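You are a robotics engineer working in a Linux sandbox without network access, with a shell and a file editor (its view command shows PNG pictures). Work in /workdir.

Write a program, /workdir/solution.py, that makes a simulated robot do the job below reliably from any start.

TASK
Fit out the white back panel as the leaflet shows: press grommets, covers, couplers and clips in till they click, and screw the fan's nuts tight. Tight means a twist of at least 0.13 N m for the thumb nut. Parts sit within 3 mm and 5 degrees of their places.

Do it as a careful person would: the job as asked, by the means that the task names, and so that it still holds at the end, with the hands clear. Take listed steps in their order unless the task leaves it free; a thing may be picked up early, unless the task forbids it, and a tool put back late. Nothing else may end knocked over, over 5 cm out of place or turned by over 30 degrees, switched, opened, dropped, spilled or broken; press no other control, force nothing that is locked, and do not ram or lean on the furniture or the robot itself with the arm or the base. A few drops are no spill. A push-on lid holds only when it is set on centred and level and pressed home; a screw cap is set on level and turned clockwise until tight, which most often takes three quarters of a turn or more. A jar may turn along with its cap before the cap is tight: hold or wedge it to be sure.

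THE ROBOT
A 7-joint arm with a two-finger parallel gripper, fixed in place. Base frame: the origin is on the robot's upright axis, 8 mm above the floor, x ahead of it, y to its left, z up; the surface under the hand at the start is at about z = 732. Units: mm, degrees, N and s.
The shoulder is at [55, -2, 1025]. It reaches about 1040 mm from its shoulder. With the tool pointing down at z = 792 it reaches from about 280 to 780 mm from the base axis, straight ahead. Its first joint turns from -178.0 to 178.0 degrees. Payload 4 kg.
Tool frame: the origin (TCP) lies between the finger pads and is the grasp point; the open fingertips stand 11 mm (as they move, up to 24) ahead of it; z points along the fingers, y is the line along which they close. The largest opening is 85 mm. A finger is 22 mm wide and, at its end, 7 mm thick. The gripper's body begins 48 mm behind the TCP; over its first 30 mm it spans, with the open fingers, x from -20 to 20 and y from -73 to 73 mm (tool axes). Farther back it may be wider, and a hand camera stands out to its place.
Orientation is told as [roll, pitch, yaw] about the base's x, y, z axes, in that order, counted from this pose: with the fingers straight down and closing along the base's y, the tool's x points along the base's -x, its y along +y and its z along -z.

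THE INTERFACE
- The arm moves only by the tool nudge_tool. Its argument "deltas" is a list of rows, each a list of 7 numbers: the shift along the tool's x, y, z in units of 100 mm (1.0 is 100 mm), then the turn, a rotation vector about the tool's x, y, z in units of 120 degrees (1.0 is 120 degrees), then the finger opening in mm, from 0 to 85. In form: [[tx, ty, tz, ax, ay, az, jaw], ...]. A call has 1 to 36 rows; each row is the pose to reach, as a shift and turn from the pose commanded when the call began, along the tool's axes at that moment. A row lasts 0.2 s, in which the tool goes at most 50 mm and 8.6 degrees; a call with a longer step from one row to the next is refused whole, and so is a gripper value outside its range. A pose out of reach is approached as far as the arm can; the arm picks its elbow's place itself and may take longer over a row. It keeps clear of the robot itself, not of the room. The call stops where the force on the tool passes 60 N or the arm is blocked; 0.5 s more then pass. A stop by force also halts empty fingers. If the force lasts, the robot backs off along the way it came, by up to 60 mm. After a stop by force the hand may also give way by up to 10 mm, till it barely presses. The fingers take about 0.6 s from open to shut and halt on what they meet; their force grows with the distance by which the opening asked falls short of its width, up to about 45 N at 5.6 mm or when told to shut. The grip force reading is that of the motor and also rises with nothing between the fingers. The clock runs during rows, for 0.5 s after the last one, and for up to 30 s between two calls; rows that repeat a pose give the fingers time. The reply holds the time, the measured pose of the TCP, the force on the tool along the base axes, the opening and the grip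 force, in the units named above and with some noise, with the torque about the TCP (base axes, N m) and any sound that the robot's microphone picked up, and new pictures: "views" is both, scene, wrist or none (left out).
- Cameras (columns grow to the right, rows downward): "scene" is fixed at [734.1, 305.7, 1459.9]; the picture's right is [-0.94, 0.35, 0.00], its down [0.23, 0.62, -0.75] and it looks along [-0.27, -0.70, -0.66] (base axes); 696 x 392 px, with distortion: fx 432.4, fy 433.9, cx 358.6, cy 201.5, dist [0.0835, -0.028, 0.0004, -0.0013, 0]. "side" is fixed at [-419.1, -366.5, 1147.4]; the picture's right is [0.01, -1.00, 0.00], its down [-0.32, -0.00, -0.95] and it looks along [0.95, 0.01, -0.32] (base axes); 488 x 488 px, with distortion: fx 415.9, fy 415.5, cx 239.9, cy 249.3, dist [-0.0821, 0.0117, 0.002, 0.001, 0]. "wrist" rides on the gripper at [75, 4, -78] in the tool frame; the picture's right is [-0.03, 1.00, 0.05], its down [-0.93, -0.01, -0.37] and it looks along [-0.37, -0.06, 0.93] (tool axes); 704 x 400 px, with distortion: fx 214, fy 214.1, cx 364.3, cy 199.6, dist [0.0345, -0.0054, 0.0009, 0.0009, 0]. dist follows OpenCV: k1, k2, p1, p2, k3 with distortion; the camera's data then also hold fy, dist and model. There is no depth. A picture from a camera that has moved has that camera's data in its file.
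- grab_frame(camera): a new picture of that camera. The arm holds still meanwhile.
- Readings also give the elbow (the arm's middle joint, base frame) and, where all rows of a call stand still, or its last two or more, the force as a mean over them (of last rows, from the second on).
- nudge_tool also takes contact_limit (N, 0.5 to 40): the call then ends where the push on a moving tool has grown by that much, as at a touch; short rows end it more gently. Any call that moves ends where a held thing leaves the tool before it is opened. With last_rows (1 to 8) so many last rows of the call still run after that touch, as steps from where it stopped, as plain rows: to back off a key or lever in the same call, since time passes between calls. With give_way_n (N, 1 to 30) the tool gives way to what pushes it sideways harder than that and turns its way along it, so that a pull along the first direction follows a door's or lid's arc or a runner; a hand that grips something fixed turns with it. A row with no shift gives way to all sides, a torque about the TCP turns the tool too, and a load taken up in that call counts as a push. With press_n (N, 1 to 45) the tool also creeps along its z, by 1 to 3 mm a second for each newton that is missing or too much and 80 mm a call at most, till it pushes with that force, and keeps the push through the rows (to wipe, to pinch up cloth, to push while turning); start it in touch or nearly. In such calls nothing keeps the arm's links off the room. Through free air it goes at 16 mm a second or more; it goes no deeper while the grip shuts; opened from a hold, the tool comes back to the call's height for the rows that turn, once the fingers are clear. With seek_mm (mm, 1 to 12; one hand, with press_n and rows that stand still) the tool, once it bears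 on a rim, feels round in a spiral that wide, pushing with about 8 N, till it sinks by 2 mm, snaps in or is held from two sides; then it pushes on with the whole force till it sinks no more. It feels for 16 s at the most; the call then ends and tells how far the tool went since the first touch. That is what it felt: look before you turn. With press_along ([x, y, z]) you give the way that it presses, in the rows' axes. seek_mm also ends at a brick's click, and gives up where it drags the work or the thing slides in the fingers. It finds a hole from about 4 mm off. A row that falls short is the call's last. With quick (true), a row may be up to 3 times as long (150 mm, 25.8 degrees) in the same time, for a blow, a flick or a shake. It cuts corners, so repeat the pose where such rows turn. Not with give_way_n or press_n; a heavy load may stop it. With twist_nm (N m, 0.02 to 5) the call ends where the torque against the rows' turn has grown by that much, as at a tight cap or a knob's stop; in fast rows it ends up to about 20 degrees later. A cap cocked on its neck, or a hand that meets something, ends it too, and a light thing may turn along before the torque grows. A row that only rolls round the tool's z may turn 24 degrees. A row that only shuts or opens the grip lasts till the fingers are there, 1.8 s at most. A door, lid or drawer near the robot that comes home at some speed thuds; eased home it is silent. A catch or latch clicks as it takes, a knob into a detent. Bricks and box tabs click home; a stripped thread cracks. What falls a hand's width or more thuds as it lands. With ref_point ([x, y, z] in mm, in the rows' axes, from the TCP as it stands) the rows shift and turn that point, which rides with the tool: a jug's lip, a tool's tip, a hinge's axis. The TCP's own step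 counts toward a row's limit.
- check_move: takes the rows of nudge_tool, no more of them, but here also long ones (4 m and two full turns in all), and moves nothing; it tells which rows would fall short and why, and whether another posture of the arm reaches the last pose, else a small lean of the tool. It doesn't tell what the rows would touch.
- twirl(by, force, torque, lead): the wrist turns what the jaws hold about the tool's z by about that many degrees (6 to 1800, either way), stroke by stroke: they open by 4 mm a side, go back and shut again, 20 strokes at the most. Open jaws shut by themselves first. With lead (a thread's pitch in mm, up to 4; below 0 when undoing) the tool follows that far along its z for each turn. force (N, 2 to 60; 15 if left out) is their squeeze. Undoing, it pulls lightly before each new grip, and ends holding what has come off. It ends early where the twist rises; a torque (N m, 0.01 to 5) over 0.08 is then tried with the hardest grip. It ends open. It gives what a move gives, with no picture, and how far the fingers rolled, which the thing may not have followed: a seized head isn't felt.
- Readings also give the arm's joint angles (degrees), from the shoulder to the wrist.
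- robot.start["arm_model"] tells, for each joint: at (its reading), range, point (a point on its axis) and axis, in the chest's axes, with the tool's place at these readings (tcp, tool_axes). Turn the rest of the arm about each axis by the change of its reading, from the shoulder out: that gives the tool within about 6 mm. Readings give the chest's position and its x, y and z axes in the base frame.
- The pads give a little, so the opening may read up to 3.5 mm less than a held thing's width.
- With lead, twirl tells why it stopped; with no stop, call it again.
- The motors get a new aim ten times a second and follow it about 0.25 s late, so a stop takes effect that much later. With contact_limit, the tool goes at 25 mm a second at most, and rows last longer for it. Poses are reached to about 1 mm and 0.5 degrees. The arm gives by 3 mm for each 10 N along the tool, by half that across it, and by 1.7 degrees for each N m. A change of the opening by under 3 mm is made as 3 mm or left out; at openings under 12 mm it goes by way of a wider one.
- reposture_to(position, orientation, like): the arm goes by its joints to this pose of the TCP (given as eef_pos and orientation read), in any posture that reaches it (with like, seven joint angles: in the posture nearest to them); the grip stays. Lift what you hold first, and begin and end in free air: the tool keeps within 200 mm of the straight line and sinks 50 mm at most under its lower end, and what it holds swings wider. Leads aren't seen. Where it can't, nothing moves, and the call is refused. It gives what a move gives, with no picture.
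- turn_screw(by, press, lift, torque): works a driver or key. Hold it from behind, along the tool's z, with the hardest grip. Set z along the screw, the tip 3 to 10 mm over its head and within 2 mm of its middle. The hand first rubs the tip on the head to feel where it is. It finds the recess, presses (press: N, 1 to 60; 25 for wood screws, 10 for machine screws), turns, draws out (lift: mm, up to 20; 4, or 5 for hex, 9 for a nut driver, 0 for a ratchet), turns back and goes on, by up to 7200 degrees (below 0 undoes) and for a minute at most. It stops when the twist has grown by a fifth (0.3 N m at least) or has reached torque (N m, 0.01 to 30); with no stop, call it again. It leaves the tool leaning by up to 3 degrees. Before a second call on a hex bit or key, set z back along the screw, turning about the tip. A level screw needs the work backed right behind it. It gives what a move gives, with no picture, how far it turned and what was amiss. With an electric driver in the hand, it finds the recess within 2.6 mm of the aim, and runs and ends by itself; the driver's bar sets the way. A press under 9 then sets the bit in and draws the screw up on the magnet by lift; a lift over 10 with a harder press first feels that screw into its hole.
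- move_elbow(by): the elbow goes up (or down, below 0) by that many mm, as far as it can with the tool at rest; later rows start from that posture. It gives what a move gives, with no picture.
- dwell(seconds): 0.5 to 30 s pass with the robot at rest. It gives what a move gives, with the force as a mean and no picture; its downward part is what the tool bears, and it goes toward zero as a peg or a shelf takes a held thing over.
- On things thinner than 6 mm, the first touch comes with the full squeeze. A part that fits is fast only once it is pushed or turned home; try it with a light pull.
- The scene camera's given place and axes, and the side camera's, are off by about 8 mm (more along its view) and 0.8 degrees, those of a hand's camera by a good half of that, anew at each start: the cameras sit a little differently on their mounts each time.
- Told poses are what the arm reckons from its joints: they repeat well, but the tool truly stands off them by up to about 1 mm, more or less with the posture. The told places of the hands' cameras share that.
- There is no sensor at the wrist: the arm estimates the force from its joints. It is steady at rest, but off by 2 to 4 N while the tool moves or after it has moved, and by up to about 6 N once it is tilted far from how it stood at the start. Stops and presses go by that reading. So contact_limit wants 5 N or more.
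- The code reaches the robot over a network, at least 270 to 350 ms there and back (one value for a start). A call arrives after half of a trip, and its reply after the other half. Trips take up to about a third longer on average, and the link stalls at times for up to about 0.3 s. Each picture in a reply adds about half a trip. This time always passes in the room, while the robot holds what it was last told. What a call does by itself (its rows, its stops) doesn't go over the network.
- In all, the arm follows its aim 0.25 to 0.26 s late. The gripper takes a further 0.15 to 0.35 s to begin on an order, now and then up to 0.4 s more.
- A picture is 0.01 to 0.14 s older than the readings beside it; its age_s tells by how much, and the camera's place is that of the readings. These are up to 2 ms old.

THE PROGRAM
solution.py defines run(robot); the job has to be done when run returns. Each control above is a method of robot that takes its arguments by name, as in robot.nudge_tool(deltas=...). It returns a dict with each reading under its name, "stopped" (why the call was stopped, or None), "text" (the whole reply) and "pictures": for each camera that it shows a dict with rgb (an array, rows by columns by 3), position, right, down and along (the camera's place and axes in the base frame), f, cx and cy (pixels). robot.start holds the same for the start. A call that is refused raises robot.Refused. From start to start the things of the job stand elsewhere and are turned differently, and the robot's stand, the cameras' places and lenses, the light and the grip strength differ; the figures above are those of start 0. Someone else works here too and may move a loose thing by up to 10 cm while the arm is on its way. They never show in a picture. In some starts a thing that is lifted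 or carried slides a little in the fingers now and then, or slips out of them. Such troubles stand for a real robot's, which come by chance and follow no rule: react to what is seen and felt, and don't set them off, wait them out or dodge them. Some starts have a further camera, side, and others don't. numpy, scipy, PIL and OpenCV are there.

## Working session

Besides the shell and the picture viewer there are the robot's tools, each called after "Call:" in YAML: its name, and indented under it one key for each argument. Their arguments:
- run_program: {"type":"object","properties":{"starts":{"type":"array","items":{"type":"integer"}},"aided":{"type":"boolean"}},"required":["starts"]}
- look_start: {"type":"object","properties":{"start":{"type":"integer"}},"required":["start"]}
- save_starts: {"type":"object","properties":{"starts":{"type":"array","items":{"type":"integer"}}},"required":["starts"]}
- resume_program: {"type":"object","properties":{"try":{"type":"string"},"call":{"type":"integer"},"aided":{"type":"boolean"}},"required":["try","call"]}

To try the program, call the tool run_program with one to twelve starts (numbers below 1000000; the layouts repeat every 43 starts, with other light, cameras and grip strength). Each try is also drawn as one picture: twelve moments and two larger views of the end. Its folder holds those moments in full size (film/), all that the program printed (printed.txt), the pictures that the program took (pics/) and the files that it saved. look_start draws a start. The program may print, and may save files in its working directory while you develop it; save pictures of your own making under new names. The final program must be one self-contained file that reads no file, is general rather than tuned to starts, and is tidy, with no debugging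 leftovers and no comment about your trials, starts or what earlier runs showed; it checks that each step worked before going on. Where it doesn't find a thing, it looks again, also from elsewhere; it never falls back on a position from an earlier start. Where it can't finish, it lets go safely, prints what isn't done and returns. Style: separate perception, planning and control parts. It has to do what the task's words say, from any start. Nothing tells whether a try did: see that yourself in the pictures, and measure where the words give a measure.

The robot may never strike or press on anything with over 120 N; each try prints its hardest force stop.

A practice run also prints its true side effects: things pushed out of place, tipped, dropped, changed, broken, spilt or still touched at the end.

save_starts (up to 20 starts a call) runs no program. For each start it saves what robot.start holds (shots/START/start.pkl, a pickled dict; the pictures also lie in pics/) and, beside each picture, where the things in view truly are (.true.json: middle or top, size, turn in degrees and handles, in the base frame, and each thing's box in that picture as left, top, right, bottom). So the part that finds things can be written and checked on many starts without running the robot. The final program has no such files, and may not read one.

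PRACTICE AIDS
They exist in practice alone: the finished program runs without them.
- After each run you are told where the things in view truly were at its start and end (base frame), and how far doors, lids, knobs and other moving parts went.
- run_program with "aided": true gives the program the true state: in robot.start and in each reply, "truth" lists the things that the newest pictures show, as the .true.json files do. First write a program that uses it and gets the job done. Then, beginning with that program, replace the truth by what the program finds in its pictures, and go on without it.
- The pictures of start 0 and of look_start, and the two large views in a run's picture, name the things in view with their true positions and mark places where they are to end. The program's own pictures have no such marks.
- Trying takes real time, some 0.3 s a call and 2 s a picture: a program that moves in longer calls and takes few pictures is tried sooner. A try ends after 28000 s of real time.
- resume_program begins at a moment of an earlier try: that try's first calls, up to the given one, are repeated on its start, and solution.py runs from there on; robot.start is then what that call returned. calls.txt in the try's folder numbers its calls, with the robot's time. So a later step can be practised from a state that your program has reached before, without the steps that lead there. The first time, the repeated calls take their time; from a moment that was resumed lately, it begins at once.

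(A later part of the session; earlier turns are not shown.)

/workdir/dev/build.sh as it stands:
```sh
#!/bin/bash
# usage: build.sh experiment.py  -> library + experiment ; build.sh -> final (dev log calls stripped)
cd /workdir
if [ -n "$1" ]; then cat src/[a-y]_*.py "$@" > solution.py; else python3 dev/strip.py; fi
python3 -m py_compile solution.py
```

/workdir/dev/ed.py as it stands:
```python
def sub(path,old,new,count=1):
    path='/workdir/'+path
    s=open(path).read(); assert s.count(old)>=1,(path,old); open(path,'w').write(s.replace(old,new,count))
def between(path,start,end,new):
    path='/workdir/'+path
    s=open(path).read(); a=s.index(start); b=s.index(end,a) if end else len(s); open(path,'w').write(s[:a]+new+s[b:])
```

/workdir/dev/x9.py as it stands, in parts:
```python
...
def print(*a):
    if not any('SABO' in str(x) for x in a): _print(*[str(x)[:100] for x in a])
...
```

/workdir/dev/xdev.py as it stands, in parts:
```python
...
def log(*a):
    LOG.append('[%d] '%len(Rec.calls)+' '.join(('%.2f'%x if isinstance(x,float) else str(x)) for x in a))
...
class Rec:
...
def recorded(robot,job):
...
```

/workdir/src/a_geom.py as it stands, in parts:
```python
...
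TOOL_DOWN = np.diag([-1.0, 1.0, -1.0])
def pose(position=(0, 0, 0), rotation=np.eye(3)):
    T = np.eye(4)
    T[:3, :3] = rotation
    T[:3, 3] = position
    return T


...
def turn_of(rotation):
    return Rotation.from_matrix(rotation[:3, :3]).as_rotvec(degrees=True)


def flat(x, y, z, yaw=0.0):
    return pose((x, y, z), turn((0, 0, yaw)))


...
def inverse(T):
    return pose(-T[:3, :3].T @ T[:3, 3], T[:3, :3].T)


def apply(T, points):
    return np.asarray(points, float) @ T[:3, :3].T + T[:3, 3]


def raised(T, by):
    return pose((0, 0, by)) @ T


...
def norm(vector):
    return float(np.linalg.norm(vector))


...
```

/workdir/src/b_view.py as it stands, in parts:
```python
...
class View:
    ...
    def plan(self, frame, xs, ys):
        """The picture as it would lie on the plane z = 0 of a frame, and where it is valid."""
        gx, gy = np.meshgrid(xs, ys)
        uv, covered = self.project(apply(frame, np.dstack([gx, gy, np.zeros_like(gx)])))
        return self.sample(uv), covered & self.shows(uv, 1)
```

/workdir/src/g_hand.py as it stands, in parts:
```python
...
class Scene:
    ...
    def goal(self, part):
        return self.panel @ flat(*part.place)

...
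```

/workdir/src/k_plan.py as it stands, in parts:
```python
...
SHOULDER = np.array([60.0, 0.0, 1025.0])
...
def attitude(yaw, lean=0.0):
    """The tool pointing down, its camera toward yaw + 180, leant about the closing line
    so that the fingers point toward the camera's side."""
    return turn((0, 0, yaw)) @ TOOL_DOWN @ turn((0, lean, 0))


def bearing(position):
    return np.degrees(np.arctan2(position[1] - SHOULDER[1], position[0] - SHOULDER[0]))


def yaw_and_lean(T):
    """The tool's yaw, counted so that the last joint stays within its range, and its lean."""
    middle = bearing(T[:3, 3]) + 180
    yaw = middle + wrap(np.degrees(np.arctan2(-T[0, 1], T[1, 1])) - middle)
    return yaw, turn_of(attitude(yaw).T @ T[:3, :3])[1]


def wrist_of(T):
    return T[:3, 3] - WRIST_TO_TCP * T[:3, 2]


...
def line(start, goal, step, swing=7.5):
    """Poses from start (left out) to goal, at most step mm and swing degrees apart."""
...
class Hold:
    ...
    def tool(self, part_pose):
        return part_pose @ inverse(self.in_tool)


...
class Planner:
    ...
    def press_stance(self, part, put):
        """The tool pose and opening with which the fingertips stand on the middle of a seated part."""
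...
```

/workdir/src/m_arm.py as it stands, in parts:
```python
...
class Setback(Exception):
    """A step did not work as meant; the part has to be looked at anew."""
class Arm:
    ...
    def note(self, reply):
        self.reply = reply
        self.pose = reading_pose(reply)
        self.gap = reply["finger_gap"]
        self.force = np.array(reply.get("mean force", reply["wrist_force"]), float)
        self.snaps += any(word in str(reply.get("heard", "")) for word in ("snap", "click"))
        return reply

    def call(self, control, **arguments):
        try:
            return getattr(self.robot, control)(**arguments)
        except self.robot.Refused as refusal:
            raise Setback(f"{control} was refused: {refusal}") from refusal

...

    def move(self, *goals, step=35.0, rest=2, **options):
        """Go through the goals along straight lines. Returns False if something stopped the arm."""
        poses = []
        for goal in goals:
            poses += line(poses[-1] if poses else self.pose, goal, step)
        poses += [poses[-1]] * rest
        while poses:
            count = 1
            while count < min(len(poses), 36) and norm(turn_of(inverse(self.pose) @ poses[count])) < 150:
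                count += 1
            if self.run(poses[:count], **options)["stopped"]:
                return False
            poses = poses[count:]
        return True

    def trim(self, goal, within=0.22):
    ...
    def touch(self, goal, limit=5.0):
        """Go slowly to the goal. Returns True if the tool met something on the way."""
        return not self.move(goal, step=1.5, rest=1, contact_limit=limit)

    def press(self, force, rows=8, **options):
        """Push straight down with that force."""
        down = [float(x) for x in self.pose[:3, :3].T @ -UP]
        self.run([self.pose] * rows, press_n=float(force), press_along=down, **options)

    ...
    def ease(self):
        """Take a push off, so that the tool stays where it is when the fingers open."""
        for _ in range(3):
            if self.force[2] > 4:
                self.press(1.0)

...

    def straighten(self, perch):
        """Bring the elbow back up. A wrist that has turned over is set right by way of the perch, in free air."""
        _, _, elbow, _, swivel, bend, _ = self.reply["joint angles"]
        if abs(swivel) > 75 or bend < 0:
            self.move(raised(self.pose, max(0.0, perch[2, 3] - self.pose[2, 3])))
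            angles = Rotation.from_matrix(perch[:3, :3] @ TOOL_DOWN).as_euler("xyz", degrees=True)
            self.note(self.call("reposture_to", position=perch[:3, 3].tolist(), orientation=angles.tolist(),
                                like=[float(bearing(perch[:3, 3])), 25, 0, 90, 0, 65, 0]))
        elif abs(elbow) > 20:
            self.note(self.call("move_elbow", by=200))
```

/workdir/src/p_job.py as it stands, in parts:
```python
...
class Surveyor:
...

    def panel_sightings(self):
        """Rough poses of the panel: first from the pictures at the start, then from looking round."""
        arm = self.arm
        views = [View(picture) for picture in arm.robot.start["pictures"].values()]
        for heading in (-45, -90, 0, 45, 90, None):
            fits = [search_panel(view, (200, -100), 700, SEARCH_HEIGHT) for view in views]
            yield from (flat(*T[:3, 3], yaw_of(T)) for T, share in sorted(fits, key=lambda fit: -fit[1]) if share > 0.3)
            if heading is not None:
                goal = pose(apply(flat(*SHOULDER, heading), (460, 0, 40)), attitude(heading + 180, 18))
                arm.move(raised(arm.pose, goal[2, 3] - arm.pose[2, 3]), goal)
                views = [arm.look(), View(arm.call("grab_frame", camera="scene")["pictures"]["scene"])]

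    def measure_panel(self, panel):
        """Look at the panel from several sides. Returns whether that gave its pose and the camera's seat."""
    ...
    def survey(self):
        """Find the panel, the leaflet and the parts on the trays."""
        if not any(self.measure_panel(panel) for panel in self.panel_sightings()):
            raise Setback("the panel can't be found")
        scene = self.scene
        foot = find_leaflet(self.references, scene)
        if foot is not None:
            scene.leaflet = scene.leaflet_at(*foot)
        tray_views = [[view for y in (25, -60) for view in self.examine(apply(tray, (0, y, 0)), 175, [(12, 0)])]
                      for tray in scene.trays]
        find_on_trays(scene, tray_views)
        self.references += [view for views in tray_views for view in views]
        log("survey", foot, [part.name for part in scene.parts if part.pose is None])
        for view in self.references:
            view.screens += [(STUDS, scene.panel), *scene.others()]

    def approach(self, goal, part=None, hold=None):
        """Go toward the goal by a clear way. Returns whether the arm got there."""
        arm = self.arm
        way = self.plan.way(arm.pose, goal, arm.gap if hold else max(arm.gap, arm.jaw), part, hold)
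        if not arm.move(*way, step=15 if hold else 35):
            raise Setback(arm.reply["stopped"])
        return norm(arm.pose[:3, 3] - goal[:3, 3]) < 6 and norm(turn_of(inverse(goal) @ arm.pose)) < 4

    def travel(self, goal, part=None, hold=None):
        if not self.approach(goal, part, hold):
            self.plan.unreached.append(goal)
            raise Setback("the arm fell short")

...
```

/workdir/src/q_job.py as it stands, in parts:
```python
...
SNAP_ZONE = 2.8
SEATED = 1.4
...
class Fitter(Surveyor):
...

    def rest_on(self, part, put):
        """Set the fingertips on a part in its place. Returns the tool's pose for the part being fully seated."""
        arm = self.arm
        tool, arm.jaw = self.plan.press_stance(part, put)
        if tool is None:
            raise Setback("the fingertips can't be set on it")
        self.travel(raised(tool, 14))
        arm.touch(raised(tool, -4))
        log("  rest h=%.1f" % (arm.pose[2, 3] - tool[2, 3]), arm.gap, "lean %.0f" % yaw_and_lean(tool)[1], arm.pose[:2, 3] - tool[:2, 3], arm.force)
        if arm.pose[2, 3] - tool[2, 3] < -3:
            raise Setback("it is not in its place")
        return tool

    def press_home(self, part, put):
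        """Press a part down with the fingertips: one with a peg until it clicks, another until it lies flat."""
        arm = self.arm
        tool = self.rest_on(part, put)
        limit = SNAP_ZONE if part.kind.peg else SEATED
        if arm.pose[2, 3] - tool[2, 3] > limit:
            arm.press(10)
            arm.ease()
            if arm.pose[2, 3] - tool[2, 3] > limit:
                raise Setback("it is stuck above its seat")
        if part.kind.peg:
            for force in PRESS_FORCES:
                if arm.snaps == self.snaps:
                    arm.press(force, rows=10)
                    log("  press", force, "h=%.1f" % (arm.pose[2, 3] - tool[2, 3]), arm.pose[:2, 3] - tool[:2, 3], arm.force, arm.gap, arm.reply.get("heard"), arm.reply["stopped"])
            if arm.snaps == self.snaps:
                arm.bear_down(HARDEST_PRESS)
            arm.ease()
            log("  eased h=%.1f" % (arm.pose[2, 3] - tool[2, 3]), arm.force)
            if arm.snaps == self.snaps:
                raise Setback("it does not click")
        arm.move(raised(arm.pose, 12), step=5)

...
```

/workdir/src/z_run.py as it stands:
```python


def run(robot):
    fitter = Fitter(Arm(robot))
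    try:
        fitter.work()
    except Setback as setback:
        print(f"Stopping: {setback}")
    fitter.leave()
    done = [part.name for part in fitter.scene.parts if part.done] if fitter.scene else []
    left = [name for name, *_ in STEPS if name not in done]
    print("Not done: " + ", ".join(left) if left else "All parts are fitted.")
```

View /workdir/runs/018_start452/film.png

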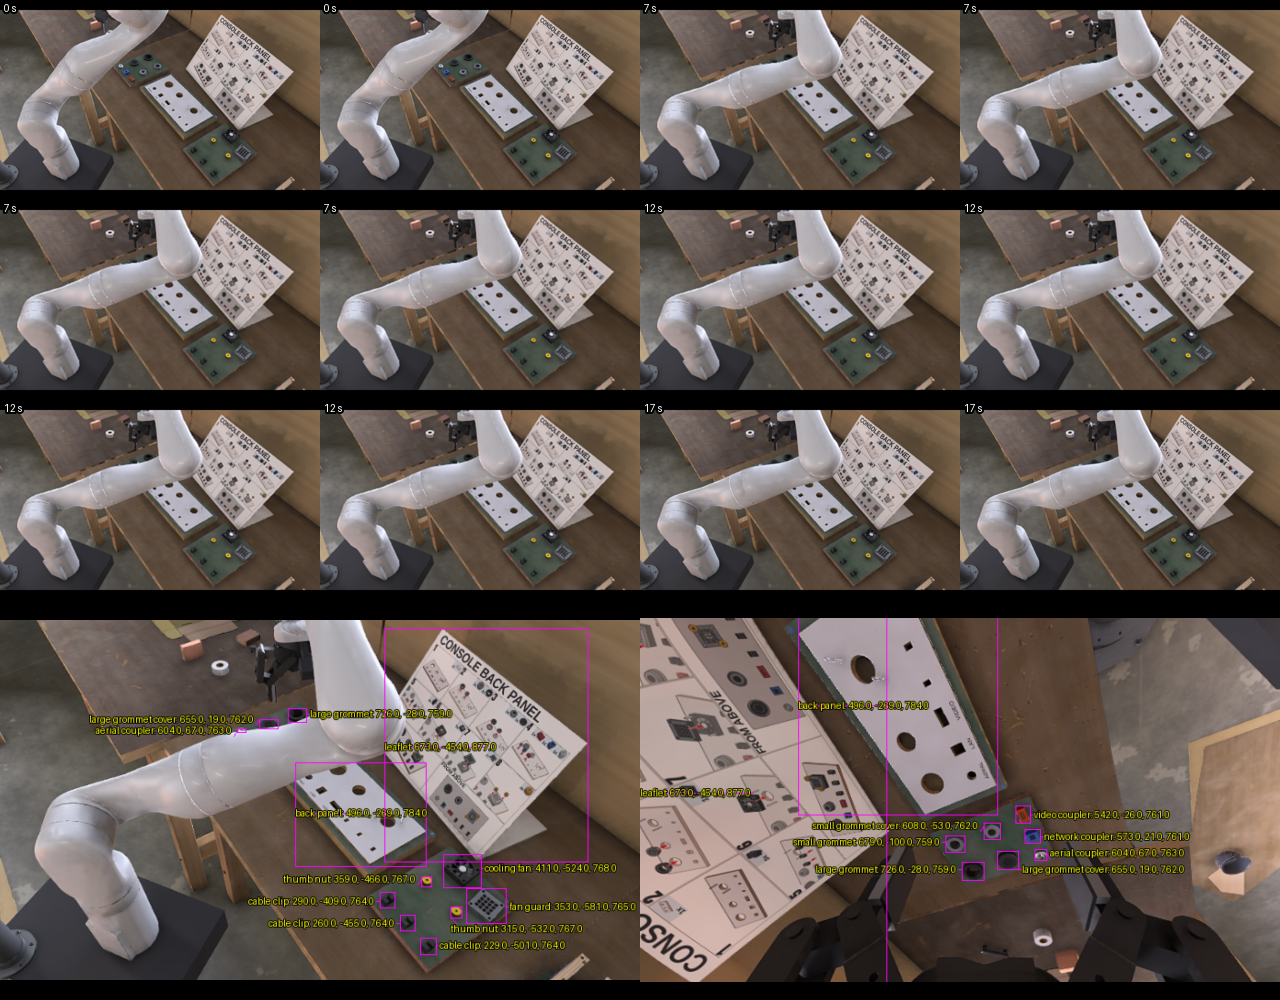

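```bash
cd /workdir/dev && python3 - <<'E'
from ed import *
between('src/m_arm.py','    def straighten(self, perch):',None,'''    def reposture(self, goal):
        """Rise to the height of a goal in free air, and go there by the joints: elbow up, wrist in mid range."""
        self.move(raised(self.pose, max(0.0, goal[2, 3] - self.pose[2, 3])))
        angles = Rotation.from_matrix(goal[:3, :3] @ TOOL_DOWN).as_euler("xyz", degrees=True)
        self.note(self.call("reposture_to", position=goal[:3, 3].tolist(), orientation=angles.tolist(),
                            like=[float(bearing(goal[:3, 3])), 20, 0, 85, 0, 75, 0]))

    def straighten(self, perch):
        """Bring the elbow back up. A wrist that has turned over is set right by way of the perch."""
        _, _, elbow, _, swivel, bend, _ = self.reply["joint angles"]
        if abs(swivel) > 75 or bend < 0:
            self.reposture(perch)
        elif abs(elbow) > 20:
            self.note(self.call("move_elbow", by=200))
''')
sub('src/m_arm.py','''        """Go through the goals along straight lines. Returns False if something stopped the arm."""''',
'''        """Go through the goals along straight lines, as far as the arm reaches. Returns False if something stopped it."""''')
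sub('src/m_arm.py','''            poses = poses[count:]
        return True
''','''            poses = poses[count:] if self.is_at(poses[count - 1]) else []
            poses[:1] = [T for goal in poses[:1] for T in line(self.pose, goal, 1.2 * step, 8.3)]
        return True
''')
sub('src/m_arm.py','''    def move(self, *goals''','''    def is_at(self, goal):
        return norm(self.pose[:3, 3] - goal[:3, 3]) < 6 and norm(turn_of(inverse(goal) @ self.pose)) < 4

    def move(self, *goals''')
sub('src/p_job.py','''        return norm(arm.pose[:3, 3] - goal[:3, 3]) < 6 and norm(turn_of(inverse(goal) @ arm.pose)) < 4
''','''        return arm.is_at(goal)
''')
sub('src/p_job.py','''                goal = pose(apply(flat(*SHOULDER, heading), (460, 0, 40)), attitude(heading + 180, 18))
                arm.move(raised(arm.pose, goal[2, 3] - arm.pose[2, 3]), goal)
''','''                arm.reposture(outlook(heading, 18))
''')
sub('src/p_job.py','''        if not any(self.measure_panel(panel)''','''        self.arm.reposture(outlook(bearing(self.arm.pose[:3, 3])))
        if not any(self.measure_panel(panel)''')
sub('src/k_plan.py','''def wrist_of(T):''','''def outlook(heading, lean=0.0):
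    """An easy pose, high over the bench, in that direction from the shoulder."""
    return pose(apply(flat(*SHOULDER, heading), (400, 0, 70)), attitude(heading + 180, lean))


def wrist_of(T):''')
# rest_on re-check
between('src/q_job.py','    def rest_on','        if part.kind.peg:\n            for force','''    def rest_on(self, part, put, limit):
        """Set the fingertips on a part in its place, and feel that it stands no more than limit over its seat."""
        arm = self.arm
        tool, arm.jaw = self.plan.press_stance(part, put)
        if tool is None:
            raise Setback("the fingertips can't be set on it")
        self.travel(raised(tool, 14))
        arm.touch(raised(tool, -4))
        log("  rest h=%.1f" % (arm.pose[2, 3] - tool[2, 3]), arm.gap, "lean %.0f" % yaw_and_lean(tool)[1], arm.pose[:2, 3] - tool[:2, 3], arm.force)
        if arm.pose[2, 3] - tool[2, 3] > limit:
            arm.press(10)
            arm.ease()
            log("  again h=%.1f" % (arm.pose[2, 3] - tool[2, 3]))
        if arm.pose[2, 3] - tool[2, 3] > limit:
            raise Setback("it is stuck above its seat")
        if arm.pose[2, 3] - tool[2, 3] < -3:
            raise Setback("it is not in its place")

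    def press_home(self, part, put):
        """Press a part down with the fingertips: one with a peg until it clicks, another until it lies flat."""
        arm = self.arm
        self.rest_on(part, put, SNAP_ZONE if part.kind.peg else SEATED)
''')
sub('src/q_job.py','''log("  press", force, "h=%.1f" % (arm.pose[2, 3] - tool[2, 3]), arm.pose[:2, 3] - tool[:2, 3], arm.force''','''log("  press", force, arm.pose[:3, 3] - put[:3, 3], arm.force''')
sub('src/q_job.py','''            log("  eased h=%.1f" % (arm.pose[2, 3] - tool[2, 3]), arm.force)
''','')
sub('src/q_job.py','''        tool = self.rest_on(part, put)
        if arm.pose[2, 3] - tool[2, 3] > SEATED + 0.4:
            raise Setback("it has jammed above the guard")
''','''        self.rest_on(part, put, SEATED + 0.4)
''')
E
cat > x10.py <<'E'
def start_test(robot):
    F=Fitter(Arm(robot)); arm=F.arm
    j=arm.reply['joint angles']
    arm.reposture(outlook(bearing(arm.pose[:3,3])))
    print(j,'->',arm.reply['joint angles'],arm.reply['time_s'],arm.reply['stopped'])
    print(any(F.measure_panel(p) for p in F.panel_sightings()), [c[2]['joint angles'][2::2] for c in Rec.calls if c[0]=='nudge_tool'][1:])
def run(robot): recorded(robot,start_test)
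E
cd ..; sed -n '/def is_at/,/def trim/p' src/m_arm.py; dev/build.sh src/z_run.py dev/xdev.py dev/x10.py
```

```text
    def is_at(self, goal):
        return norm(self.pose[:3, 3] - goal[:3, 3]) < 6 and norm(turn_of(inverse(goal) @ self.pose)) < 4

    def move(self, *goals, step=35.0, rest=2, **options):
        """Go through the goals along straight lines, as far as the arm reaches. Returns False if something stopped it."""
        poses = []
        for goal in goals:
            poses += line(poses[-1] if poses else self.pose, goal, step)
        poses += [poses[-1]] * rest
        while poses:
            count = 1
            while count < min(len(poses), 36) and norm(turn_of(inverse(self.pose) @ poses[count])) < 150:
                count += 1
            if self.run(poses[:count], **options)["stopped"]:
                return False
            poses = poses[count:] if self.is_at(poses[count - 1]) else []
            poses[:1] = [T for goal in poses[:1] for T in line(self.pose, goal, 1.2 * step, 8.3)]
        return True

    def trim(self, goal, within=0.22):
```

Call:
run_program:
  starts: [452,50,57,17]
  aided: true

```text
start 452: the program ran to its end; ended at 34 s after 14 calls; force stops 0; side effects: none; picture: runs/019_start452/film.png
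truly, at the start (base frame, mm): cooling fan middle [411.0, -524.0, 768.0], turned -120.0 degrees; fan guard middle [353.0, -581.0, 765.0], turned -115.0 degrees; large grommet middle [726.0, -28.0, 759.0], turned -123.0 degrees; small grommet middle [679.0, -100.0, 759.0], turned -123.0 degrees; large grommet cover middle [655.0, 19.0, 762.0], turned -123.0 degrees; small grommet cover middle [608.0, -53.0, 762.0], turned -123.0 degrees; aerial coupler middle [604.0, 67.0, 763.0], turned -123.0 degrees; network coupler middle [573.0, 21.0, 761.0], turned -123.0 degrees; video coupler middle [542.0, -26.0, 761.0], turned -123.0 degrees; cable clip middle [290.0, -409.0, 764.0], turned -123.0 degrees; cable clip middle [260.0, -455.0, 764.0], turned -123.0 degrees; cable clip middle [229.0, -501.0, 764.0], turned -123.0 degrees; thumb nut middle [359.0, -466.0, 767.0], turned 87.0 degrees; thumb nut middle [315.0, -532.0, 767.0], turned -17.0 degrees; back panel middle [496.0, -269.0, 784.0], turned -123.0 degrees
truly, at the end (base frame, mm): cooling fan middle [411.0, -524.0, 768.0], turned -120.0 degrees; fan guard middle [353.0, -581.0, 765.0], turned -115.0 degrees; large grommet middle [726.0, -28.0, 759.0], turned -123.0 degrees; small grommet middle [679.0, -100.0, 759.0], turned -123.0 degrees; large grommet cover middle [655.0, 19.0, 762.0], turned -123.0 degrees; small grommet cover middle [608.0, -53.0, 762.0], turned -123.0 degrees; aerial coupler middle [604.0, 67.0, 763.0], turned -123.0 degrees; network coupler middle [573.0, 21.0, 761.0], turned -123.0 degrees; video coupler middle [542.0, -26.0, 761.0], turned -123.0 degrees; cable clip middle [290.0, -409.0, 764.0], turned -123.0 degrees; cable clip middle [260.0, -455.0, 764.0], turned -123.0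 degrees; cable clip middle [229.0, -501.0, 764.0], turned -123.0 degrees; thumb nut middle [359.0, -466.0, 767.0], turned 87.0 degrees; thumb nut middle [315.0, -532.0, 767.0], turned -17.0 degrees; back panel middle [496.0, -269.0, 784.0], turned -123.0 degrees; leaflet middle [673.0, -454.0, 877.0], turned -131.0 degrees
[118.6, -42.9, 75.6, 90.2, 41.9, 99.5, 140.7] -> [-6.0, 11.9, 0.5, 84.0, 0.0, 84.0, 0.0] 9.4 None
True [[25.0, -13.7, -81.6], [22.9, -18.0, -77.7], [-1.5, 0.3, -2.6], [0.4, 3.2, -6.3], [-1.4, 1.2, -3.4], [-26.0, 20.9, 71.0]]

start 50: the program ran to its end; ended at 36 s after 14 calls; force stops 0; side effects: none; picture: runs/019_start50/film.png
truly, at the start (base frame, mm): cooling fan middle [303.0, -628.0, 764.0], turned -141.0 degrees; fan guard middle [240.0, -677.0, 761.0], turned 11.0 degrees; large grommet middle [746.0, -238.0, 755.0], turned -138.0 degrees; small grommet middle [682.0, -295.0, 755.0], turned -138.0 degrees; large grommet cover middle [690.0, -174.0, 758.0], turned -138.0 degrees; small grommet cover middle [626.0, -231.0, 758.0], turned -138.0 degrees; aerial coupler middle [652.0, -114.0, 759.0], turned -138.0 degrees; network coupler middle [611.0, -150.0, 756.0], turned -138.0 degrees; video coupler middle [569.0, -188.0, 756.0], turned -138.0 degrees; cable clip middle [227.0, -493.0, 759.0], turned -138.0 degrees; cable clip middle [186.0, -530.0, 759.0], turned -138.0 degrees; cable clip middle [145.0, -566.0, 759.0], turned -138.0 degrees; thumb nut middle [177.0, -596.0, 763.0], turned -77.0 degrees; thumb nut middle [234.0, -554.0, 763.0], turned -17.0 degrees
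truly, at the end (base frame, mm): cooling fan middle [303.0, -628.0, 764.0], turned -141.0 degrees; fan guard middle [240.0, -677.0, 761.0], turned 11.0 degrees; large grommet middle [746.0, -238.0, 755.0], turned -138.0 degrees; small grommet middle [682.0, -295.0, 755.0], turned -138.0 degrees; large grommet cover middle [690.0, -174.0, 758.0], turned -138.0 degrees; small grommet cover middle [626.0, -231.0, 758.0], turned -138.0 degrees; aerial coupler middle [652.0, -114.0, 759.0], turned -138.0 degrees; network coupler middle [611.0, -150.0, 756.0], turned -138.0 degrees; video coupler middle [569.0, -188.0, 756.0], turned -138.0 degrees; cable clip middle [227.0, -493.0, 759.0], turned -138.0 degrees; cable clip middle [186.0, -530.0, 759.0], turned -138.0 degrees; cable clip middle [145.0, -566.0, 759.0], turned -138.0 degrees; thumb nut middle [177.0, -596.0, 763.0], turned -77.0 degrees; thumb nut middle [234.0, -554.0, 763.0], turned -17.0 degrees; back panel middle [462.0, -411.0, 779.0], turned -138.0 degrees; leaflet middle [640.0, -632.0, 873.0], turned -142.0 degrees
[125.6, -47.6, 83.2, 91.6, 47.4, 93.8, 138.4] -> [-2.9, 11.9, 1.9, 84.0, -0.2, 84.1, 0.4] 9.7 None
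True [[31.4, -19.9, -78.1], [29.1, -23.8, -76.6], [7.1, -6.1, 0.5], [7.6, -5.7, 0.6], [7.2, -6.1, 1.2], [-15.2, 12.4, 78.1]]

start 57: the program ran to its end; ended at 35 s after 14 calls; force stops 0; side effects: none; picture: runs/019_start57/film.png
truly, at the start (base frame, mm): cooling fan middle [369.0, -612.0, 767.0], turned -140.0 degrees; fan guard middle [316.0, -659.0, 764.0], turned -136.0 degrees; large grommet middle [762.0, -188.0, 758.0], turned -132.0 degrees; small grommet middle [705.0, -252.0, 758.0], turned -132.0 degrees; large grommet cover middle [699.0, -131.0, 761.0], turned -132.0 degrees; small grommet cover middle [642.0, -195.0, 761.0], turned -132.0 degrees; aerial coupler middle [655.0, -75.0, 762.0], turned -132.0 degrees; network coupler middle [618.0, -116.0, 759.0], turned -132.0 degrees; video coupler middle [581.0, -158.0, 760.0], turned -132.0 degrees; cable clip middle [273.0, -498.0, 762.0], turned -132.0 degrees; cable clip middle [236.0, -539.0, 762.0], turned -132.0 degrees; cable clip middle [199.0, -580.0, 762.0], turned -132.0 degrees; thumb nut middle [275.0, -579.0, 766.0], turned -93.0 degrees; thumb nut middle [331.0, -574.0, 766.0], turned -14.0 degrees
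truly, at the end (base frame, mm): cooling fan middle [369.0, -612.0, 767.0], turned -140.0 degrees; fan guard middle [316.0, -659.0, 764.0], turned -136.0 degrees; large grommet middle [762.0, -188.0, 758.0], turned -132.0 degrees; small grommet middle [705.0, -252.0, 758.0], turned -132.0 degrees; large grommet cover middle [699.0, -131.0, 761.0], turned -132.0 degrees; small grommet cover middle [642.0, -195.0, 761.0], turned -132.0 degrees; aerial coupler middle [655.0, -75.0, 762.0], turned -132.0 degrees; network coupler middle [618.0, -116.0, 759.0], turned -132.0 degrees; video coupler middle [581.0, -158.0, 760.0], turned -132.0 degrees; cable clip middle [273.0, -498.0, 762.0], turned -132.0 degrees; cable clip middle [236.0, -539.0, 762.0], turned -132.0 degrees; cable clip middle [199.0, -580.0, 762.0], turned -132.0 degrees; thumb nut middle [275.0, -579.0, 766.0], turned -93.0 degrees; thumb nut middle [331.0, -574.0, 766.0], turned -14.0 degrees; back panel middle [498.0, -391.0, 782.0], turned -132.0 degrees; leaflet middle [623.0, -634.0, 876.0], turned -137.0 degrees
[-47.8, 35.8, -89.1, 81.9, 35.9, 96.0, 143.2] -> [-0.5, 11.9, -1.1, 83.9, 0.1, 84.1, 0.2] 9.5 None
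True [[30.5, -19.7, -76.8], [28.5, -23.1, -75.2], [7.5, -5.7, 2.7], [21.6, -25.3, 21.3], [22.3, -17.9, 12.0], [-0.8, 0.6, 89.4]]

start 17: the program ran to its end; ended at 35 s after 14 calls; force stops 0; side effects: none; picture: runs/019_start17/film.png
truly, at the start (base frame, mm): cooling fan middle [359.0, -548.0, 760.0], turned -134.0 degrees; fan guard middle [327.0, -480.0, 757.0], turned 129.0 degrees; large grommet middle [774.0, -159.0, 751.0], turned -136.0 degrees; small grommet middle [712.0, -218.0, 751.0], turned -136.0 degrees; large grommet cover middle [715.0, -98.0, 754.0], turned -136.0 degrees; small grommet cover middle [653.0, -157.0, 754.0], turned -136.0 degrees; aerial coupler middle [675.0, -39.0, 755.0], turned -136.0 degrees; network coupler middle [635.0, -77.0, 752.0], turned -136.0 degrees; video coupler middle [595.0, -116.0, 752.0], turned -136.0 degrees; cable clip middle [265.0, -435.0, 755.0], turned -136.0 degrees; cable clip middle [226.0, -474.0, 755.0], turned -136.0 degrees; cable clip middle [186.0, -512.0, 755.0], turned -136.0 degrees; thumb nut middle [291.0, -567.0, 759.0], turned -7.0 degrees; thumb nut middle [263.0, -512.0, 759.0], turned 56.0 degrees; back panel middle [497.0, -344.0, 775.0], turned -136.0 degrees
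truly, at the end (base frame, mm): cooling fan middle [359.0, -548.0, 760.0], turned -134.0 degrees; fan guard middle [327.0, -480.0, 757.0], turned 129.0 degrees; large grommet middle [774.0, -159.0, 751.0], turned -136.0 degrees; small grommet middle [712.0, -218.0, 751.0], turned -136.0 degrees; large grommet cover middle [715.0, -98.0, 754.0], turned -136.0 degrees; small grommet cover middle [653.0, -157.0, 754.0], turned -136.0 degrees; aerial coupler middle [675.0, -39.0, 755.0], turned -136.0 degrees; network coupler middle [635.0, -77.0, 752.0], turned -136.0 degrees; video coupler middle [595.0, -116.0, 752.0], turned -136.0 degrees; cable clip middle [265.0, -435.0, 755.0], turned -136.0 degrees; cable clip middle [226.0, -474.0, 755.0], turned -136.0 degrees; cable clip middle [186.0, -512.0, 755.0], turned -136.0 degrees; thumb nut middle [291.0, -567.0, 759.0], turned -7.0 degrees; thumb nut middle [263.0, -512.0, 759.0], turned 56.0 degrees; back panel middle [497.0, -344.0, 775.0], turned -136.0 degrees; leaflet middle [620.0, -592.0, 869.0], turned -126.0 degrees
[6.8, 12.1, 21.7, 84.1, -4.5, 84.7, -165.0] -> [-10.0, 11.9, 0.3, 83.9, -0.2, 84.1, 0.4] 10.6 None
True [[28.5, -18.1, -84.6], [26.4, -21.2, -81.8], [3.0, -4.5, -4.2], [6.3, -0.8, -8.4], [3.7, -3.3, -4.8], [-20.1, 16.8, 70.2]]
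```

```bash
cd /workdir/dev && python3 - <<'E'
from ed import *
between('src/m_arm.py','        while poses:\n','    def trim','''        while True:
            count = 1
            while count < min(len(poses), 36) and norm(turn_of(inverse(self.pose) @ poses[count])) < 150:
                count += 1
            if self.run(poses[:count], **options)["stopped"]:
                return False
            poses = poses[count - 1:]
            if len(poses) == 1 or not self.is_at(poses[0]):
                return True

''')
sub('src/m_arm.py','''        """Go through the goals along straight lines, as far as the arm reaches. Returns False if something stopped it."""''',
'''        """Go through the goals in straight lines, as far as the arm reaches. Returns False if it was stopped."""''')
sub('src/p_job.py','''        self.arm.reposture(outlook(bearing(self.arm.pose[:3, 3])))
''','''        self.face(bearing(self.arm.pose[:3, 3]))
''')
sub('src/p_job.py','''                arm.reposture(outlook(heading, 18))
''','''                self.face(heading, lean=18)
''')
sub('src/p_job.py','''    def panel_sightings(self):''','''    def face(self, heading, lean=0.0):
        """From whatever posture the arm has, bring it into an easy one that looks out in about that direction."""
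        for swing in (0, -20, 20, -40, 40):
            try:
                return self.arm.reposture(outlook(heading + swing, lean))
            except Setback as setback:
                print(setback)

    def panel_sightings(self):''')
E
cd ..; dev/build.sh src/z_run.py dev/xdev.py dev/xfull.py && echo ok
```

```text
ok
```

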